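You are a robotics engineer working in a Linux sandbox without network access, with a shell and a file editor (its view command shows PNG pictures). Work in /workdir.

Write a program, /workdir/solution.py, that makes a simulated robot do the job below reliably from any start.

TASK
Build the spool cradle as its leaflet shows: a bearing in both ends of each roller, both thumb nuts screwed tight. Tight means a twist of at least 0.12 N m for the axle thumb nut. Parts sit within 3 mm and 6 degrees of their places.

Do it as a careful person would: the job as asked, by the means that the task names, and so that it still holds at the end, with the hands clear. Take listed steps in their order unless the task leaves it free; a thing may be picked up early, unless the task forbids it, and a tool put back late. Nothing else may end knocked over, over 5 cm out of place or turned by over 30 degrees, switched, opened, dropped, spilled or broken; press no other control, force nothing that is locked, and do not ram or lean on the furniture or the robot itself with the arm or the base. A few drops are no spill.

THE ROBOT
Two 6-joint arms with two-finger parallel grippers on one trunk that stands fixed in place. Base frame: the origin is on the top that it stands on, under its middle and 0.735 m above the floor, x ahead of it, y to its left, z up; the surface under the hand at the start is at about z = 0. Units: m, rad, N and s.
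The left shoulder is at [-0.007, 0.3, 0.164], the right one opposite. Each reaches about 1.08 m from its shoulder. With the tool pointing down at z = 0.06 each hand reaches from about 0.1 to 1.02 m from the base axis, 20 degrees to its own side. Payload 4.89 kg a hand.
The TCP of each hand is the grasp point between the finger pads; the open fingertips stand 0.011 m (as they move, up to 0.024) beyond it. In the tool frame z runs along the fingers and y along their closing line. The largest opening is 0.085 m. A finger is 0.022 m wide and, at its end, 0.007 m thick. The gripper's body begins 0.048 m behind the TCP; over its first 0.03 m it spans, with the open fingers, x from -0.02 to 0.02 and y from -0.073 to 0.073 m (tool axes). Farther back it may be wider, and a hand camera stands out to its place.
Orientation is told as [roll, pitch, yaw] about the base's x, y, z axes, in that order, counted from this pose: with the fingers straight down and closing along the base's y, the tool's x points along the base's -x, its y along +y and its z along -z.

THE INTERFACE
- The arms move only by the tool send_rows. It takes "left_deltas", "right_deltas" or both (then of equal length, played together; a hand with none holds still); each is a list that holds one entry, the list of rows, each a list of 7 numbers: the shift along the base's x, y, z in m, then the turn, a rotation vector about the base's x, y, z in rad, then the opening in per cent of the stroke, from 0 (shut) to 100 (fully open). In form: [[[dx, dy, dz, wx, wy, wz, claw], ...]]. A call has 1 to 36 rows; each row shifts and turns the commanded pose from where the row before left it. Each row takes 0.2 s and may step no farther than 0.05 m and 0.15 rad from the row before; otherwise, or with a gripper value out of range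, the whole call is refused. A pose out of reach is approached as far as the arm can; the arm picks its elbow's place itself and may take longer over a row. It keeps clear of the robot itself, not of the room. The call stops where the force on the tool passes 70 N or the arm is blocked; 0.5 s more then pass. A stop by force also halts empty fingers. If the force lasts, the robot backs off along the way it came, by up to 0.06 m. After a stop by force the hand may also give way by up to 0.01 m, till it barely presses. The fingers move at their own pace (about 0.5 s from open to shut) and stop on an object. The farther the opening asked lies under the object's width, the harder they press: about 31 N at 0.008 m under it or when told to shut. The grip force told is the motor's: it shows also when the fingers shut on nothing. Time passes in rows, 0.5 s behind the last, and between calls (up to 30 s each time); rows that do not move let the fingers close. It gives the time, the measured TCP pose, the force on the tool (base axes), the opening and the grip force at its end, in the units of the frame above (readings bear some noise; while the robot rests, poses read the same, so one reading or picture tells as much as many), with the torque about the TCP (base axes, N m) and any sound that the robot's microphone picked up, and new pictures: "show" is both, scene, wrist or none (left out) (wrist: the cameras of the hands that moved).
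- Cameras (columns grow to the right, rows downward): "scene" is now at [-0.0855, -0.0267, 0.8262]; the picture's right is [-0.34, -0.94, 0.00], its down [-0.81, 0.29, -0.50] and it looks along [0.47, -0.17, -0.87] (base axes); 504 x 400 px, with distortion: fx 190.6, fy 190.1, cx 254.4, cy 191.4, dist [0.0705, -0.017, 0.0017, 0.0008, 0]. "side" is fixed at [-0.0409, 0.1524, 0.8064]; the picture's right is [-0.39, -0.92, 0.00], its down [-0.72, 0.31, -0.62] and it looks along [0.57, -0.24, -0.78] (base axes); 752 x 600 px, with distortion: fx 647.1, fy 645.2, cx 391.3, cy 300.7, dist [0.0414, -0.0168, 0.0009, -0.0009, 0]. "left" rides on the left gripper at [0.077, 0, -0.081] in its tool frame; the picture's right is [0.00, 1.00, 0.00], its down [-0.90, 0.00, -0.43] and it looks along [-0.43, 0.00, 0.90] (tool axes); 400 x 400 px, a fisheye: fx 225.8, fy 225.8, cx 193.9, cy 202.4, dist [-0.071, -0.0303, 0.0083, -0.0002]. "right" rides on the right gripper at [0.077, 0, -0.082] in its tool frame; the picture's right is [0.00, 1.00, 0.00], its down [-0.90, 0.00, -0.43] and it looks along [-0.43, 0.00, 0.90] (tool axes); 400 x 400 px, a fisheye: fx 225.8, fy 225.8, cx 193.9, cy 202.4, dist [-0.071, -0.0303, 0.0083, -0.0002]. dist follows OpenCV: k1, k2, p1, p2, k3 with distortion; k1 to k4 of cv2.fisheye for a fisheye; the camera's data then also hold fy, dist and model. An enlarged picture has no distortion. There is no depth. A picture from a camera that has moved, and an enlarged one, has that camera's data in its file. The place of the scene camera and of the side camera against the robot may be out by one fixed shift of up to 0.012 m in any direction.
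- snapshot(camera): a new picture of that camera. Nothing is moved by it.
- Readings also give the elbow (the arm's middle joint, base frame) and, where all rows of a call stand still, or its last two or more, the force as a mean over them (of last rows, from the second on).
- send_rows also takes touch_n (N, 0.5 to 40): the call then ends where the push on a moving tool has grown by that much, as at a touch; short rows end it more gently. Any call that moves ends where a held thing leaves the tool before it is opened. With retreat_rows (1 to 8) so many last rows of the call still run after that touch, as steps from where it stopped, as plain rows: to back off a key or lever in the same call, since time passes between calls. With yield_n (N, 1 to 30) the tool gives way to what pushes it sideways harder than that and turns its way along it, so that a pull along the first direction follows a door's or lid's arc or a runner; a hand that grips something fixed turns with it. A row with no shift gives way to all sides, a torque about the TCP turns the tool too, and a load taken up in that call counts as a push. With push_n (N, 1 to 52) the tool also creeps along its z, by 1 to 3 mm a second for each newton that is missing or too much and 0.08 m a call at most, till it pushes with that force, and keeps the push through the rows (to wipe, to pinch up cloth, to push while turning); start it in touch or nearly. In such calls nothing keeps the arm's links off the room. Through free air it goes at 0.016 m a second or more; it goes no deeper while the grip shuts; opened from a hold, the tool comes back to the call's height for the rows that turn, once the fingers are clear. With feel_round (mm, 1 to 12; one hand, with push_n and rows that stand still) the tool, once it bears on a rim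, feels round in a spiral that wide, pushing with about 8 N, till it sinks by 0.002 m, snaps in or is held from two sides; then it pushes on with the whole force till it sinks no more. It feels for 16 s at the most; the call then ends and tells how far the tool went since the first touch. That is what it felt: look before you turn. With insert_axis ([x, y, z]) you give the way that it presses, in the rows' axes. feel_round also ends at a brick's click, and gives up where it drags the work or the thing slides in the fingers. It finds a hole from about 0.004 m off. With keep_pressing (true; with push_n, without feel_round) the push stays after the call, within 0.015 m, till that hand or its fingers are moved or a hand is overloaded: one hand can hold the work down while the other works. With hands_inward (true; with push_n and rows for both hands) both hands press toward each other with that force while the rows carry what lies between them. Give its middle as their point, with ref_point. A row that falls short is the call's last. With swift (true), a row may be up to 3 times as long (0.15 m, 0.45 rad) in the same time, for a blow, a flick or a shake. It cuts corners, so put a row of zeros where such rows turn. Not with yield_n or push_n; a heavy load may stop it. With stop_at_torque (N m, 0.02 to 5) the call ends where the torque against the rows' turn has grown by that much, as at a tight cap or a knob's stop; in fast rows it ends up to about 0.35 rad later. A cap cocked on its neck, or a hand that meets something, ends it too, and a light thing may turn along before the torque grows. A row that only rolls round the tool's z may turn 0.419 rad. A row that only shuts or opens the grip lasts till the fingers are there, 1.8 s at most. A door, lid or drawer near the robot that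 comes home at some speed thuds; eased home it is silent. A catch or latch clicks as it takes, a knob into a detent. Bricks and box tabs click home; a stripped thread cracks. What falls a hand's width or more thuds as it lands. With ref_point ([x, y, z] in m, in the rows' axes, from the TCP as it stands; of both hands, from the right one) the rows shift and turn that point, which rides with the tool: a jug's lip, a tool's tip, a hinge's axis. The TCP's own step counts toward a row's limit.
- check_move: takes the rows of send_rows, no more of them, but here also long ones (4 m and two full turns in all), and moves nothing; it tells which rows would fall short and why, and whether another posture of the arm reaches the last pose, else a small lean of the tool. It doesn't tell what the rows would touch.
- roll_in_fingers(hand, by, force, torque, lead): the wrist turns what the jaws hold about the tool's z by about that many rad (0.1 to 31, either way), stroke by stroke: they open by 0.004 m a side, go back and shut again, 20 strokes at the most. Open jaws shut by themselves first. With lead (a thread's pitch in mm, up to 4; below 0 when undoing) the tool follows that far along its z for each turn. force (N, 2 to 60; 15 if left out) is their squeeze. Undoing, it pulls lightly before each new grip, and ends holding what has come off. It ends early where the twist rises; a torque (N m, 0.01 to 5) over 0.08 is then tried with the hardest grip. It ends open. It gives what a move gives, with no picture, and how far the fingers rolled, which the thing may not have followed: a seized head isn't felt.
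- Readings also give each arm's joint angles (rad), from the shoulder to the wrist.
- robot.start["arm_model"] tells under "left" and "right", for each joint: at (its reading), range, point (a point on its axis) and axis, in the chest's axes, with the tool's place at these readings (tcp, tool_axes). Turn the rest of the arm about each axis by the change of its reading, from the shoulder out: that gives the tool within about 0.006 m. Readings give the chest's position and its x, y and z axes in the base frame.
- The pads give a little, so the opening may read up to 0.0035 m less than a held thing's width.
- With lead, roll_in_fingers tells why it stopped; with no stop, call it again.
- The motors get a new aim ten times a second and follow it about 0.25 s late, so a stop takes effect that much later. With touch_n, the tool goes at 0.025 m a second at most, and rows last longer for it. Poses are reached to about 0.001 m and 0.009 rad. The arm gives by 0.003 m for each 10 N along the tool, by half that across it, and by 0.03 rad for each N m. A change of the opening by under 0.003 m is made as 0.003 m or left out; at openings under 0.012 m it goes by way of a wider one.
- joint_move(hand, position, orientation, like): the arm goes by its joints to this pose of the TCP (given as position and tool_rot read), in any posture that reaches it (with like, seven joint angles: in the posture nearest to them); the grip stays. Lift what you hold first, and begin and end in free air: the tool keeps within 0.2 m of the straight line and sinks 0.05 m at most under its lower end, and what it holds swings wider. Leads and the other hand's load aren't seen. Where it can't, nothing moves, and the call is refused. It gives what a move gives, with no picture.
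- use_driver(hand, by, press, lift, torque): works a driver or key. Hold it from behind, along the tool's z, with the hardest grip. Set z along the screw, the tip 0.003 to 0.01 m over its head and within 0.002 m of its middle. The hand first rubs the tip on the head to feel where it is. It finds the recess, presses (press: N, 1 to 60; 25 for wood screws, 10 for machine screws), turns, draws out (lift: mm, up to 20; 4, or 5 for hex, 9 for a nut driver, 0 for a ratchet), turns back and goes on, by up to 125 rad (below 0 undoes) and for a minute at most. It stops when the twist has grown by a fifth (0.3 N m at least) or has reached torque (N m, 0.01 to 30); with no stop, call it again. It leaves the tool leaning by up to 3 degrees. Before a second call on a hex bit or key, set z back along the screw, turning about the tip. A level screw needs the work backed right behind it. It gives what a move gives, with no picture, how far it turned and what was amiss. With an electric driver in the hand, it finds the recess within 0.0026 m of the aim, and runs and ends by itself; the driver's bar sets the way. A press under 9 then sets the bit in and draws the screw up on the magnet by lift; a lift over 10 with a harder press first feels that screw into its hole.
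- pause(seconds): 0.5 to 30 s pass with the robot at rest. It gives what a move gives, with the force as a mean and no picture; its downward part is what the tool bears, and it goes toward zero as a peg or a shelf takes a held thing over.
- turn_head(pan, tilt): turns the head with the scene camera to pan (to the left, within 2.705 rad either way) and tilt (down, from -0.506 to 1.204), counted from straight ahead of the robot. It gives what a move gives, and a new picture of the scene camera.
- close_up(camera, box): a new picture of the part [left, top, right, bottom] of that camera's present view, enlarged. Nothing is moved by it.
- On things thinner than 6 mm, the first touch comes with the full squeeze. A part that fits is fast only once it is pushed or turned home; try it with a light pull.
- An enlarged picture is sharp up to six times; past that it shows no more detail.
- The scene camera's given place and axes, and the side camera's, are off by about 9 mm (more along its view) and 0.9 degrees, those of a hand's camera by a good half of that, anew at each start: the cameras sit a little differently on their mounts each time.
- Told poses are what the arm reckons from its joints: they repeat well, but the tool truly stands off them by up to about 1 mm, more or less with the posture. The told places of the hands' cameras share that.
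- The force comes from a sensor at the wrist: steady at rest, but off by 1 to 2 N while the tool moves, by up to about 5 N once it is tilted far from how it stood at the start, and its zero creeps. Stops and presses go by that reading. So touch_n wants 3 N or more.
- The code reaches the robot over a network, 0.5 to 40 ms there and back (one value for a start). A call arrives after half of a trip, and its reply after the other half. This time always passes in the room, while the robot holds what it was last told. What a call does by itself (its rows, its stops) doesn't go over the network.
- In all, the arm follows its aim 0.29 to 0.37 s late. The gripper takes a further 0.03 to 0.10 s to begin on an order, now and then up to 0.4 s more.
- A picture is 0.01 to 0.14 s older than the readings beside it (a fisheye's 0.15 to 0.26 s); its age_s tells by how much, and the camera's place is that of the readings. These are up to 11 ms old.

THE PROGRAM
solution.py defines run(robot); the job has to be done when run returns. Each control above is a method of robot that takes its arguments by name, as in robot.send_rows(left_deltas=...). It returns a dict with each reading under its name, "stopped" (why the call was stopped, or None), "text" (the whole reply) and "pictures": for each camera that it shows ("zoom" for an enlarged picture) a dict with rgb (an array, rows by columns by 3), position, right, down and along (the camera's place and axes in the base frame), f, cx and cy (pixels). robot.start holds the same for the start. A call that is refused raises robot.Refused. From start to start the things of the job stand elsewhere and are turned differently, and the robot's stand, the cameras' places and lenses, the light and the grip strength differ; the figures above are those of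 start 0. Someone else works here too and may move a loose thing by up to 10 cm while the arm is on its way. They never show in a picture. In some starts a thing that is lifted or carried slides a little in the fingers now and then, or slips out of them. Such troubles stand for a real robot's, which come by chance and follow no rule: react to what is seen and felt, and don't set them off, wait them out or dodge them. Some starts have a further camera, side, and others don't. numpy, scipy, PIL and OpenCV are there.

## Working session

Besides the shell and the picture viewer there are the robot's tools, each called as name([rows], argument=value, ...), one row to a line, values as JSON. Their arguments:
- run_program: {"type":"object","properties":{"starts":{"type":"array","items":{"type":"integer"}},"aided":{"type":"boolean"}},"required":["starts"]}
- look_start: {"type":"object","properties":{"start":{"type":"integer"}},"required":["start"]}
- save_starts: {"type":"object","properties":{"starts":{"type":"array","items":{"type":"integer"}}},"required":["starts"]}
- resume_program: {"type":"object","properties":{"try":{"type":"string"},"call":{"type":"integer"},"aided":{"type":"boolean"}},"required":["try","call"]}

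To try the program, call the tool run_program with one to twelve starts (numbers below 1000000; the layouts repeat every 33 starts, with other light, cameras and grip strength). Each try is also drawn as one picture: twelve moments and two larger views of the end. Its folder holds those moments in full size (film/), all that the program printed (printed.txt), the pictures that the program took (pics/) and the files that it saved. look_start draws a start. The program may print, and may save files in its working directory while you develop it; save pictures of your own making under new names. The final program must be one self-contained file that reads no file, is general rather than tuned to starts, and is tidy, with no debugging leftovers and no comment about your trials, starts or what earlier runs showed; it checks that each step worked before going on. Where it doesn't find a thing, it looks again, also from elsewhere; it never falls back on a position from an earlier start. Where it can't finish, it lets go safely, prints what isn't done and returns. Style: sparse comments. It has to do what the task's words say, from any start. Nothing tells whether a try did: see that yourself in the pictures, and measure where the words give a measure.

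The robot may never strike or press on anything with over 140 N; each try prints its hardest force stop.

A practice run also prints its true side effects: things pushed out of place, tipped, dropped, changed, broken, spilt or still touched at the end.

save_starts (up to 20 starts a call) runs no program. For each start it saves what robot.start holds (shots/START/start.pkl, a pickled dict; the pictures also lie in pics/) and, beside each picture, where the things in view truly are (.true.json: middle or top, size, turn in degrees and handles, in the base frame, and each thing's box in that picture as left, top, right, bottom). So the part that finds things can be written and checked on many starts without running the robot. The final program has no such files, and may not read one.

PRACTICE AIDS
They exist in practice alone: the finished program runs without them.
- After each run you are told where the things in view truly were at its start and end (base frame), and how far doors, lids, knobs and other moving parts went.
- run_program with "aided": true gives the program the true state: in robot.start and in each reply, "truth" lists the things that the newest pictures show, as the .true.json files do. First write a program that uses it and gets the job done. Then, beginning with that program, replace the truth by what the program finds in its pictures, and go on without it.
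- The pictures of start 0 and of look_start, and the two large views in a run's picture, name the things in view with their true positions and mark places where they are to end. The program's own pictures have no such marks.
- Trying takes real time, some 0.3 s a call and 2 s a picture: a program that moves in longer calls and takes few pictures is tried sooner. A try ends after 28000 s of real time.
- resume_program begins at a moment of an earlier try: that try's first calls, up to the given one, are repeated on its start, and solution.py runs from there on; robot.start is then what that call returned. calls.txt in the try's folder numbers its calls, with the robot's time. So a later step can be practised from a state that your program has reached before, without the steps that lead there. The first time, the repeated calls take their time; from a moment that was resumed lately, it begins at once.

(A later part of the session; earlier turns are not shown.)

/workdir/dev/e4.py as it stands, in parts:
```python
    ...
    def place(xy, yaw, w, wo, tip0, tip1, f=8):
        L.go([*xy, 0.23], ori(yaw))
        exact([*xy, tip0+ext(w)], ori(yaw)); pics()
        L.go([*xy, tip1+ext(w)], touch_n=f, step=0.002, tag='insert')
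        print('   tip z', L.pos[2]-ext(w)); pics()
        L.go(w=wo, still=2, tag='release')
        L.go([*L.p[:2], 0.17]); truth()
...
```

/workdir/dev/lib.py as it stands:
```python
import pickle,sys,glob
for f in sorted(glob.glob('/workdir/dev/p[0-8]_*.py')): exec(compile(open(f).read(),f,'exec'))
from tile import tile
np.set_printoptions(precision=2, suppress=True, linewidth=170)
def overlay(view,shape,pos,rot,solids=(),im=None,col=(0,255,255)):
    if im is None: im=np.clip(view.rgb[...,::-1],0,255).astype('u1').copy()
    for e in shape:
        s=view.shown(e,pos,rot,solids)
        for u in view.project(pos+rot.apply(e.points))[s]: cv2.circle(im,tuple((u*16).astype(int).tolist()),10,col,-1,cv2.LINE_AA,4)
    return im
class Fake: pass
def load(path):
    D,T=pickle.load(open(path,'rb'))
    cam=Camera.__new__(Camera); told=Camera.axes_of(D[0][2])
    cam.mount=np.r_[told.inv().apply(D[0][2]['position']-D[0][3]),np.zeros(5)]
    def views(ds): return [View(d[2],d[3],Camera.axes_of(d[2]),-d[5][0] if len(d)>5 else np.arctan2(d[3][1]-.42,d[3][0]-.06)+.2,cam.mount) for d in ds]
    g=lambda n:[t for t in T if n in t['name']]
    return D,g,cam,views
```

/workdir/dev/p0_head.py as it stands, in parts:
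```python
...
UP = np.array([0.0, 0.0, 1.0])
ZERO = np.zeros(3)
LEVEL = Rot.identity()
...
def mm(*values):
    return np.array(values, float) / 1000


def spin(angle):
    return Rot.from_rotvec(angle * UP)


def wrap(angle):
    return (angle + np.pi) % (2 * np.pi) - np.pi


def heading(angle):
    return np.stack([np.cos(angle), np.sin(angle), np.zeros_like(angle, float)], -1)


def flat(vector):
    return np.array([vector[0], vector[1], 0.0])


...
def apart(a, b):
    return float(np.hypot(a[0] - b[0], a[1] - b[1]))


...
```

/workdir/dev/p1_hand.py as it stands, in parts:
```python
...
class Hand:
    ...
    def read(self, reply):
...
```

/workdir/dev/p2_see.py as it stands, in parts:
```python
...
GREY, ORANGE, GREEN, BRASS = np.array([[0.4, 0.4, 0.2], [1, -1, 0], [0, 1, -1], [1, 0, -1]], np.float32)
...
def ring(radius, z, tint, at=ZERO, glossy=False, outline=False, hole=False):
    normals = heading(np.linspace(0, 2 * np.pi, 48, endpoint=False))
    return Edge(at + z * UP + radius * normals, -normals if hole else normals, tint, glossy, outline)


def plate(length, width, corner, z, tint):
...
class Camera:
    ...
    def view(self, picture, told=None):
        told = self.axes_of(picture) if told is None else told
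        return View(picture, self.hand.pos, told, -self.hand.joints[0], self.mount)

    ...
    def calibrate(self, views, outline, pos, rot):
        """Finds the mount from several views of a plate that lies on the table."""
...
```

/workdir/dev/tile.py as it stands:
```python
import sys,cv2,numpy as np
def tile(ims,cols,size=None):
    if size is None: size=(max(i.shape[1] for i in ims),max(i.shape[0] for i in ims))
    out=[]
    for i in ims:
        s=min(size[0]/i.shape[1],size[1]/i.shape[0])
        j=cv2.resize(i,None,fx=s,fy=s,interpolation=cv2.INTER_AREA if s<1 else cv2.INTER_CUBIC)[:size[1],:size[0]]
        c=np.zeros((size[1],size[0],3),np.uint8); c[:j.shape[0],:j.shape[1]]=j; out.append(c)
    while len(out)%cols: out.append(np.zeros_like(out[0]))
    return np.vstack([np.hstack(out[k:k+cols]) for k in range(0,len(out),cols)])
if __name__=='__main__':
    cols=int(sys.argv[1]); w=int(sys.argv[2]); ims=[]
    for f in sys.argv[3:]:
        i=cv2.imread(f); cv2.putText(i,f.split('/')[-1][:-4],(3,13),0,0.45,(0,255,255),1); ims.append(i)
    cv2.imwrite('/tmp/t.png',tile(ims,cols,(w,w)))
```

View /tmp/t.png

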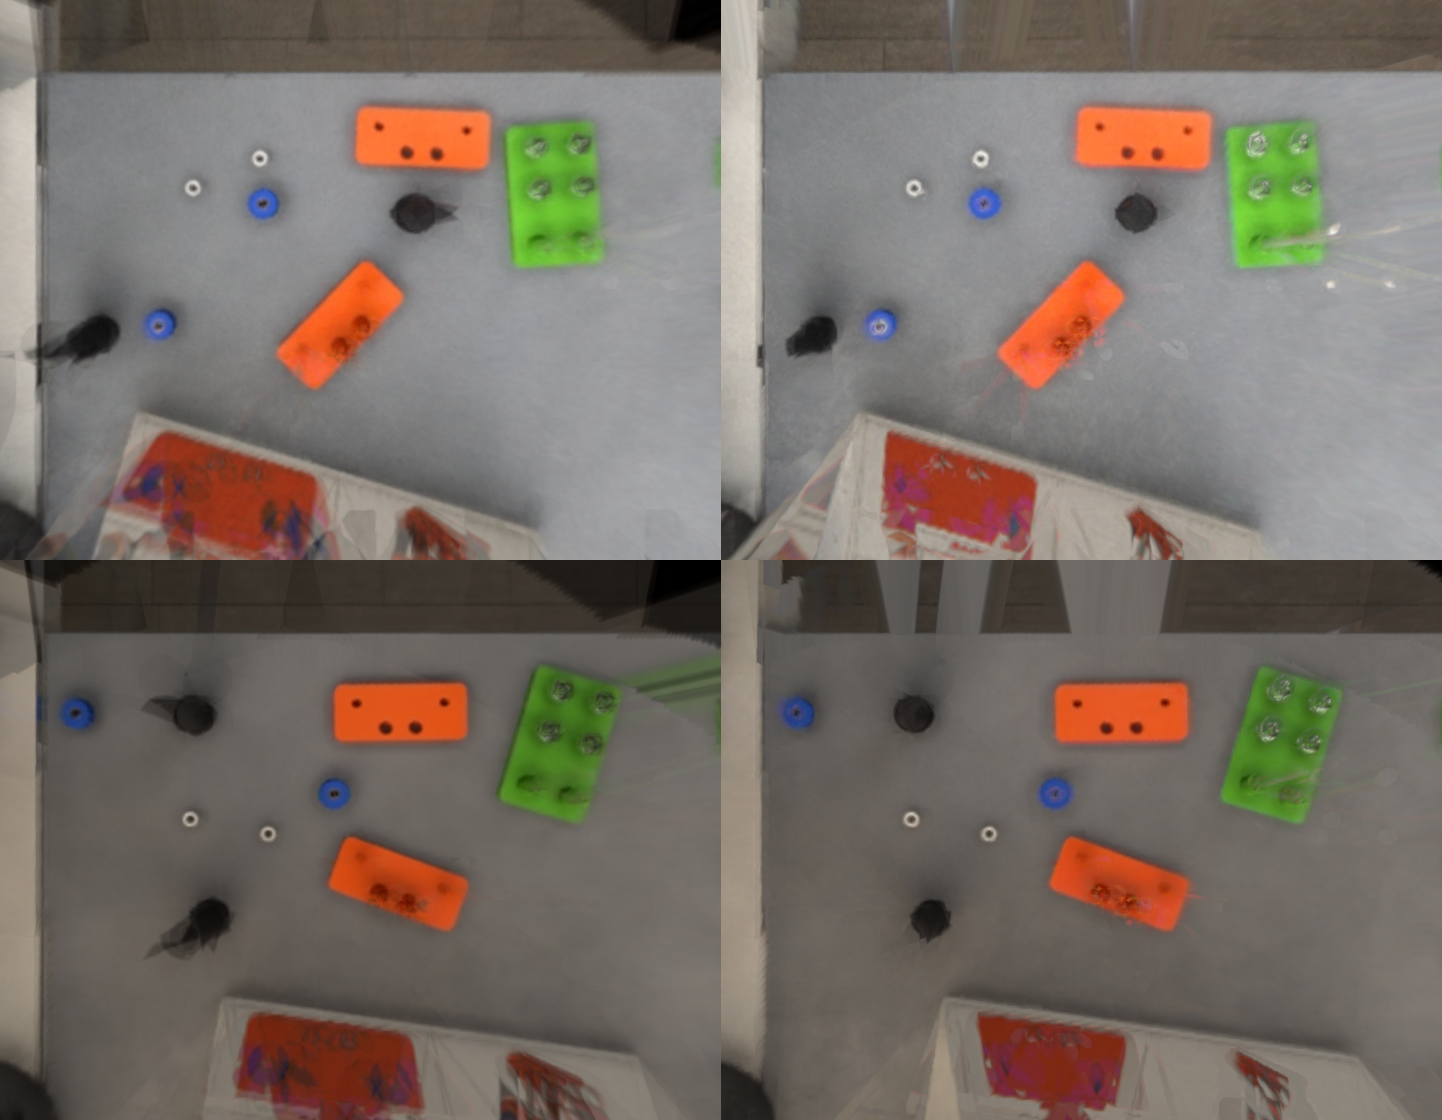

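```bash
cd /workdir/dev; cat > p3_kit.py <<'E'
# ---------------------------------------------------------------- the kit

# A part's origin is the middle of its underside; hold is how far above that the fingertips take it.
Kind = namedtuple("Kind", "name width height hold shape")
Part = namedtuple("Part", "kind pos rot")

AXLES, AXLE_TOP = [mm(44, 10, 0), mm(-44, 10, 0)], 0.110
SOCKETS, SOCKET_TOP = [mm(15, -15, 0), mm(-15, -15, 0)], 0.026
OUTLINE = plate(0.1323, 0.0563, 0.0086, 0.008, ORANGE)
AXLE_TIPS = [ring(0.003, AXLE_TOP, GREY, at, glossy=True) for at in AXLES]

FRAME = Kind("frame", 0.056, 0.008, 0.0, [OUTLINE])
RACK = Kind("rack", 0.088, 0.005, 0.0, [plate(0.0883, 0.1423, 0.0067, 0.005, GREEN)])
BAR = Kind("brace bar", 0.012, 0.091, 0.057, [ring(0.0046, 0.091, GREY, glossy=True)])
BEARING = Kind("bearing", 0.022, 0.007, -0.001, [ring(0.00605, 0.00675, GREY), ring(0.00915, 0.00675, GREY, hole=True)])
ROLLER = Kind("roller", 0.038, 0.072, 0.058, [ring(0.019, 0.072, GREY, glossy=True), ring(0.0115, 0.072, GREY, hole=True)])
SPACER = Kind("spacer", 0.014, 0.008, 0.0015, [ring(0.0066, 0.008, GREY), ring(0.0046, 0.008, GREY, hole=True)])
CHEEK = Kind("cheek", 0.056, 0.008, 0.0015, [OUTLINE])
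NUT = Kind("thumb nut", 0.029, 0.014, 0.004, [ring(0.006, 0.014, BRASS)])

RACKED = [(BAR, mm(x, 50, 5)) for x in (21, -21)] + [(BEARING, mm(x, y, 11)) for y in (-7, -49) for x in (21, -21)]
LEAFLET_WIDTH, LEAFLET_SLOPE = 0.42, 0.7


def solids_of(part):
    """Upright cylinders (centre, radius, top) that fill a part."""
    kind = part.kind
    if kind is RACK:
        spots = [(mm(x, y, 0), 0.024, 0.005) for x in (-22, 22) for y in (-49, -16, 16, 49)]
        spots += [(flat(at), 0.01, 0.02 if kind is BAR else 0.011) for kind, at in RACKED]
    elif kind is FRAME or kind is CHEEK:
        spots = [(mm(x, y, 0), 0.015, 0.008) for x in np.linspace(-52, 52, 7) for y in (-14, 14)]
        if kind is FRAME:
            spots += [(at, 0.004, AXLE_TOP) for at in AXLES] + [(at, 0.0093, SOCKET_TOP) for at in SOCKETS]
    else:
        spots = [(ZERO, kind.width / 2, kind.height)]
    return [(part.pos + part.rot.apply(at), radius, part.pos[2] + top) for at, radius, top in spots]


# ---------------------------------------------------------------- finding the parts

class Plan:
    """The table as seen from above, at a pixel a millimetre; what stands tall is voted out among the views."""

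    def __init__(self, views):
        self.views = views
        self.points = np.dstack(np.broadcast_arrays(*np.meshgrid(np.arange(90, 800), np.arange(-400, 190)), 7)) / 1000
        layers = self.layers(self.points)
        self.table = np.median(layers[..., len(layers) // 2, :][::8, ::8], (0, 1))
        self.rgb = np.median(layers, -2) / self.table
        self.grey = np.log(self.rgb @ GREY + 0.05)
        self.hull = np.log((layers[..., -2, :] / self.table) @ GREY + 0.05)
        self.open = np.ones(self.grey.shape, bool)

    def layers(self, points):
        """The colours that the four nearest views show at these points, sorted."""
        colours = np.stack([view.colours(points) for view in self.views], -2)
        ranges = np.stack([np.linalg.norm(points - view.eye, axis=-1) for view in self.views], -1)
        return np.sort(np.take_along_axis(colours, ranges.argsort(-1)[..., :4, None], -2), -2)

    def colours(self, points):
        return np.median(self.layers(np.array([points])), -2)[0] / self.table

    @staticmethod
    def share(rgb, channel):
        """By how much one channel stands out from the other two."""
        return (rgb[..., channel] - np.delete(rgb, channel, -1).max(-1)) / (rgb.sum(-1) + 0.3)

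    @staticmethod
    def around(image, inner, outer):
        radius = np.hypot(*np.mgrid[-30:31, -30:31])
        kernel = (radius >= inner) & (radius <= outer)
        return cv2.filter2D(image.astype(np.float32), -1, kernel / kernel.sum())

    def claim(self, centre, radius):
        self.open &= np.linalg.norm((self.points - centre)[..., :2], axis=-1) > radius

    def leaflet(self):
        """Finds the leaflet's foot (middle and turn; it leans back along its -y) and sets its area aside."""
        best, found = 0.45, None
        colour = cv2.GaussianBlur(np.log(self.rgb + 0.05).astype(np.float32), (0, 0), 1.5)
        for angle in np.radians(np.arange(-35, 35.1, 0.5)):
            own = np.dstack(np.broadcast_arrays(*np.meshgrid(np.arange(-420, 420, 4), np.arange(-140, 100)), 0)) / 1000
            points = mm(450, -290, 0) + own @ spin(angle).as_matrix().T
            pixels = ((points - self.points[0, 0])[..., :2] * 1000).astype(np.float32)
            turned = cv2.remap(colour, pixels, None, cv2.INTER_LINEAR, borderMode=cv2.BORDER_REPLICATE)
            step = np.minimum(abs(turned[4:] - turned[:-4]).max(-1) / 0.1, 1)
            score = cv2.blur(step, (int(LEAFLET_WIDTH / 0.004), 1), borderType=cv2.BORDER_CONSTANT)
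            for row in np.flatnonzero(score.max(1) > best)[::-1]:
                if score[row].max() > best:
                    best, found = score[row].max(), (points[row + 2, score[row].argmax()], spin(angle))
        if found:
            own = (self.points - found[0]) @ found[1].as_matrix()
            self.open &= (own[..., 1] > 0.003) | (abs(own[..., 0]) > LEAFLET_WIDTH / 2 - own[..., 1])
        return found

    def slab(self, inside, outside, length, width):
        """The best place and turn for a rectangle that is filled with one mask and bordered by none of another."""
        inside, outside = (cv2.resize((mask & self.open).astype(np.float32), None, fx=0.5, fy=0.5,
                                      interpolation=cv2.INTER_AREA) for mask in (inside, outside))
        y, x = np.mgrid[-48:49, -48:49] * 0.002
        best, found = 0.6, None
        for angle in np.radians(np.arange(0, 180, 3)):
            out = np.maximum(abs(x * np.cos(angle) + y * np.sin(angle)) - length / 2,
                             abs(y * np.cos(angle) - x * np.sin(angle)) - width / 2)
            body, border = out < 0, (out > 0) & (out < 0.008)
            score = cv2.filter2D(inside, -1, body / body.sum()) - cv2.filter2D(outside, -1, border / border.sum())
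            row, column = np.unravel_index(score.argmax(), score.shape)
            if score[row, column] > best:
                best, found = score[row, column], (flat(self.points[2 * row, 2 * column]), spin(angle))
        if found:
            own = abs((self.points - found[0]) @ found[1].as_matrix())
            self.open &= (own[..., 0] > length / 2 + 0.003) | (own[..., 1] > width / 2 + 0.003)
        return found

    def way_round(self, place, spots, mark):
        """Of a plate's two turns, the one at which its spots bear the mark more; and how much they do."""
        turns = [place[1], place[1] * spin(np.pi)]
        marks = [np.mean(mark(self.colours(place[0] + turn.apply(spots)))) for turn in turns]
        return max(marks), turns[int(np.argmax(marks))]

    def plates(self, known):
        """The frame, the cheek and the rack; those known from before keep their way round."""
        red, green = self.share(self.rgb, 0) > 0.15, self.share(self.rgb, 1) > 0.12
        dark = self.grey < -0.5
        slabs = [self.slab(red | dark, red, 0.132, 0.056) for _ in range(2)]
        slabs = [slab for slab in slabs if slab]
        holes = [at + 0.007 * UP for at in AXLES + SOCKETS]
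        pierced = [self.way_round(slab, holes, lambda rgb: self.share(rgb, 0) < 0.2) for slab in slabs]
        found = {}
        if len(slabs) == 2:
            index = int(pierced[1][0] > pierced[0][0])
            found[CHEEK.name] = Part(CHEEK, slabs.pop(index)[0], pierced[index][1])
        if slabs:
            bores = [at + 0.023 * UP for at in SOCKETS]
            found[FRAME.name] = Part(FRAME, slabs[0][0], self.way_round(slabs[0], bores, lambda rgb: -rgb[:, 0])[1])
        slab = self.slab(green, green, 0.088, 0.142)
        if slab:
            seals = [at + mm(x, 0, 7) for kind, at in RACKED if kind is BEARING for x in (-7.6, 7.6)]
            found[RACK.name] = Part(RACK, slab[0], self.way_round(slab, seals, lambda rgb: -self.share(rgb, 1))[1])
        for name in (FRAME.name, RACK.name):
            if name in found and name in known and (found[name].rot * known[name].rot.inv()).magnitude() > np.pi / 2:
                found[name] = found[name]._replace(rot=found[name].rot * spin(np.pi))
        return found

    def rounds(self):
        """The round parts that stand on the table, the clearest of each kind first."""
        around, grey, blue = self.around, self.grey, self.share(self.rgb, 2)
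        scores = [(NUT, 0.1, around(blue, 7, 13) - around(blue, 17, 22)),
                  (ROLLER, 0.35, around(self.hull, 22, 28) - np.maximum(around(self.hull, 0, 9), around(self.hull, 9, 18))),
                  (SPACER, 0.1, around(grey, 4, 6.5) - np.maximum(around(grey, 0, 2.5), around(grey, 9, 12))),
                  (BEARING, 0.15, np.minimum(around(grey, 13, 16), around(grey, 4, 5.5) + 0.1) - around(grey, 6.5, 9))]
        found = []
        for kind, least, score in scores:
            for _ in range(4):
                best = np.unravel_index(np.where(self.open, score, -1).argmax(), score.shape)
                if score[best] < least:
                    break
                found.append(Part(kind, flat(self.points[best]), LEVEL))
                self.claim(self.points[best], kind.width / 2 + (0.025 if kind is ROLLER else 0.006))
                self.scores = getattr(self, 'scores', []) + [score[best]]
        return found


E
cat > t7.py <<'E'
from lib import *
import time
for s in (7,3,4):
    D,g,cam,views=load(f'/workdir/runs/011_start{s}/data.pkl')
    for cal in (0,1):
        if cal:
            if len(D)<7: continue
            t=g('cheek')[0]; cam.calibrate(views(D[6:]),OUTLINE,flat(t['centre']),spin(np.radians(t['yaw'])))
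        t0=time.time(); p=Plan(views(D[:6])); lf=p.leaflet(); P=p.plates({}); R=p.rounds()
        t=g('leaf')[0]; print(s,'leaf',lf[0]*1e3,np.degrees(lf[1].as_rotvec()[2]).round(),'true',(flat(t['centre'])-.0965*heading(np.radians(t['yaw']+90)))*1e3,t['yaw']-180,round(time.time()-t0,1))
        for n,q in P.items(): t=g('cradle '+n if n!='rack' else n)[0]; print('   ',n,(q.pos-flat(t['centre']))[:2]*1e3,round(np.degrees(wrap(q.rot.as_rotvec()[2]-np.radians(t['yaw'])))),end='')
        print()
        print('   ',[(q.kind.name,round(min(apart(q.pos,t['centre']) for t in g({'roller':'flanged','bearing':'sealed'}.get(q.kind.name,q.kind.name)))*1e3),round(float(sc),2)) for q,sc in zip(R,p.scores)])
E
python3 t7.py
```

```text
Traceback (most recent call last):
  File "/workdir/dev/t7.py", line 9, in <module>
    t0=time.time(); p=Plan(views(D[:6])); lf=p.leaflet(); P=p.plates({}); R=p.rounds()
                      ~~~~^^^^^^^^^^^^^^
  File "/workdir/dev/p3_kit.py", line 49, in __init__
    self.table = np.median(layers[..., len(layers) // 2, :][::8, ::8], (0, 1))
                           ~~~~~~^^^^^^^^^^^^^^^^^^^^^^^^^^
IndexError: index 295 is out of bounds for axis 2 with size 4
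```

```bash
cd /workdir/dev; sed -i 's|np.median(layers\[..., len(layers) // 2, :\]\[::8, ::8\], (0, 1))|np.median(layers[::8, ::8], (0, 1, 2))|' p3_kit.py; python3 t7.py
```

```text
7 leaf [ 416.19 -306.31    0.  ] -16.0 true [ 420.21 -313.72    0.  ] -17.0 2.7
    cheek [284. 143.] 87    frame [ 81. 182.] 134    rack [-9. -2.] -4
    [('thumb nut', 2, 0.19), ('thumb nut', 3, 0.17), ('thumb nut', 179, 0.14), ('thumb nut', 140, 0.12), ('roller', 3, 0.86), ('roller', 3, 0.62), ('spacer', 7, 0.11), ('spacer', 214, 0.11), ('spacer', 186, 0.11), ('spacer', 4, 0.11), ('bearing', 516, 0.27), ('bearing', 505, 0.23), ('bearing', 230, 0.19), ('bearing', 258, 0.17)]
7 leaf [ 418.57 -310.72    0.  ] -17.0 true [ 420.21 -313.72    0.  ] -17.0 2.6
    cheek [288. 159.] 87    frame [-255.  354.] 44    rack [-3.  2.] -1
    [('thumb nut', 2, 0.23), ('thumb nut', 1, 0.19), ('thumb nut', 234, 0.14), ('thumb nut', 240, 0.13), ('roller', 3, 0.91), ('roller', 1, 0.69), ('spacer', 2, 0.42), ('spacer', 2, 0.42), ('bearing', 515, 0.26), ('bearing', 524, 0.22), ('bearing', 509, 0.2), ('bearing', 529, 0.17)]
3 leaf [ 520.8  -303.24    0.  ] -9.0 true [ 511.43 -307.44    0.  ] -8.0 2.8
    cheek [-300.  158.] 83    frame [310. 330.] 104    rack [12.  4.] -2
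    [('thumb nut', 11, 0.23), ('thumb nut', 12, 0.22), ('thumb nut', 57, 0.14), ('thumb nut', 62, 0.14), ('roller', 11, 0.9), ('roller', 13, 0.76), ('spacer', 11, 0.37), ('spacer', 12, 0.27), ('bearing', 495, 0.23), ('bearing', 489, 0.19), ('bearing', 492, 0.19), ('bearing', 487, 0.19)]
3 leaf [ 512.41 -305.39    0.  ] -8.0 true [ 511.43 -307.44    0.  ] -8.0 2.8
    cheek [316. 110.] -1    frame [-306.  322.] -76    rack [-4.  0.] -2
    [('thumb nut', 2, 0.26), ('thumb nut', 2, 0.24), ('thumb nut', 113, 0.14), ('thumb nut', 54, 0.13), ('roller', 521, 1.23), ('roller', 3, 0.88), ('roller', 549, 0.82), ('roller', 1, 0.75), ('spacer', 1, 0.54), ('spacer', 1, 0.53), ('bearing', 506, 0.22), ('bearing', 186, 0.18), ('bearing', 103, 0.18), ('bearing', 133, 0.17)]
4 leaf [ 499.   -258.71    0.  ] 6.0 true [ 506.91 -260.03    0.  ] -354.0 2.5
    cheek [-280.  203.] -85    frame [245. 360.] -101    rack [-6.  3.] 0
    [('thumb nut', 7, 0.23), ('thumb nut', 7, 0.2), ('thumb nut', 249, 0.14), ('thumb nut', 234, 0.14), ('roller', 6, 0.94), ('roller', 6, 0.82), ('spacer', 7, 0.41), ('spacer', 5, 0.4), ('spacer', 121, 0.13), ('spacer', 294, 0.11), ('bearing', 460, 0.23), ('bearing', 510, 0.23), ('bearing', 583, 0.22), ('bearing', 457, 0.22)]
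```

```bash
cd /workdir/dev; python3 - <<'E'
s=open('p3_kit.py').read()
a=s.index('    def leaflet(self):'); b=s.index('    def slab(')
s=s[:a]+'''    def line(self, near, slant, length):
        """The clearest straight edge of this length that runs about along x: its middle and its turn."""
        best, found = 0.45, None
        colour = cv2.GaussianBlur(np.log(self.rgb + 0.05).astype(np.float32), (0, 0), 1.5)
        own = np.dstack(np.broadcast_arrays(*np.meshgrid(np.arange(-420, 420, 4), np.arange(-110, 110)), 0)) / 1000
        for angle in np.radians(np.arange(-slant, slant + 0.1, 0.5)):
            points = near + own @ spin(angle).as_matrix().T
            pixels = ((points - self.points[0, 0])[..., :2] * 1000).astype(np.float32)
            turned = cv2.remap(colour, pixels, None, cv2.INTER_LINEAR, borderMode=cv2.BORDER_REPLICATE)
            step = np.tanh(abs(turned[4:] - turned[:-4]).max(-1) / 0.1)
            score = cv2.blur(step, (int(length / 0.004), 1), borderType=cv2.BORDER_CONSTANT)
            row, column = np.unravel_index(score.argmax(), score.shape)
            if score[row, column] > best:
                best, found = score[row, column], (points[row + 2, column], spin(angle))
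        return found

    def bounds(self):
        """Sets aside what lies past the table's edge and on the leaflet; gives the leaflet's foot."""
        edge, foot = self.line(mm(450, 120, 0), 8, 0.6), self.line(mm(450, -310, 0), 35, LEAFLET_WIDTH)
        if edge:
            self.open &= ((self.points - edge[0]) @ edge[1].as_matrix())[..., 1] < 0.002
        if foot:
            own = (self.points - foot[0]) @ foot[1].as_matrix()
            self.open &= (own[..., 1] > 0.003) | (abs(own[..., 0]) > LEAFLET_WIDTH / 2 - own[..., 1])
        return foot

'''+s[b:]
s=s.replace("around, grey, blue = self.around, self.grey, self.share(self.rgb, 2)","around, grey, blue = self.around, self.grey, np.maximum(self.share(self.rgb, 2), 0)")
s=s.replace("""        ranges = np.stack([np.linalg.norm(points - view.eye, axis=-1) for view in self.views], -1)
""","""        ranges = np.stack([np.linalg.norm(points - view.eye, axis=-1) for view in self.views], -1)
        ranges += colours.max(-1) < 6
""")
open('p3_kit.py','w').write(s)
E
sed -i 's/p.leaflet()/p.bounds()/' t7.py; python3 t7.py
```

```text
7 leaf [ 417.9  -305.71    0.  ] -17.0 true [ 420.21 -313.72    0.  ] -17.0 2.7
    cheek [-2. -5.] 3    frame [1. 2.] -1    rack [-9. -2.] -4
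    [('thumb nut', 2, 0.19), ('thumb nut', 3, 0.17), ('roller', 3, 0.86), ('roller', 2, 0.62), ('spacer', 235, 0.12), ('spacer', 7, 0.11), ('spacer', 214, 0.11), ('spacer', 4, 0.11), ('bearing', 505, 0.23), ('bearing', 514, 0.22), ('bearing', 485, 0.15)]
7 leaf [ 416.48 -310.5     0.  ] -17.0 true [ 420.21 -313.72    0.  ] -17.0 2.6
    cheek [-2.  1.] 3    frame [-1.  2.] -1    rack [-3.  2.] -1
    [('thumb nut', 2, 0.23), ('thumb nut', 1, 0.19), ('roller', 3, 0.91), ('roller', 1, 0.69), ('spacer', 2, 0.42), ('spacer', 2, 0.42), ('bearing', 515, 0.26), ('bearing', 528, 0.23), ('bearing', 521, 0.21), ('bearing', 509, 0.2)]
3 leaf [ 519.77 -303.24    0.  ] -8.0 true [ 511.43 -307.44    0.  ] -8.0 2.7
    cheek [-392. -406.] 74    frame [10.  4.] -1    rack [12.  4.] -2
    [('thumb nut', 11, 0.23), ('thumb nut', 12, 0.22), ('roller', 11, 0.9), ('roller', 13, 0.75), ('spacer', 11, 0.37), ('spacer', 12, 0.27), ('bearing', 494, 0.21), ('bearing', 489, 0.19), ('bearing', 491, 0.19), ('bearing', 487, 0.19)]
3 leaf [ 511.26 -306.01    0.  ] -8.0 true [ 511.43 -307.44    0.  ] -8.0 2.6
    cheek [-2.  0.] -1    frame [-2.  0.] -1    rack [-4.  0.] -2
    [('thumb nut', 2, 0.25), ('thumb nut', 2, 0.24), ('roller', 3, 0.88), ('roller', 1, 0.75), ('roller', 259, 0.35), ('spacer', 1, 0.54), ('spacer', 1, 0.53), ('bearing', 502, 0.18), ('bearing', 577, 0.15)]
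4 leaf [ 500.88 -258.4     0.  ] 6.0 true [ 506.91 -260.03    0.  ] -354.0 2.5
    cheek [-6.  3.] -1    frame [-5.  2.] 1    rack [-6.  3.] 0
    [('thumb nut', 7, 0.23), ('thumb nut', 7, 0.2), ('roller', 6, 0.94), ('roller', 6, 0.82), ('spacer', 7, 0.41), ('spacer', 5, 0.4), ('spacer', 294, 0.12), ('bearing', 459, 0.23), ('bearing', 510, 0.23), ('bearing', 583, 0.22), ('bearing', 467, 0.22)]
```

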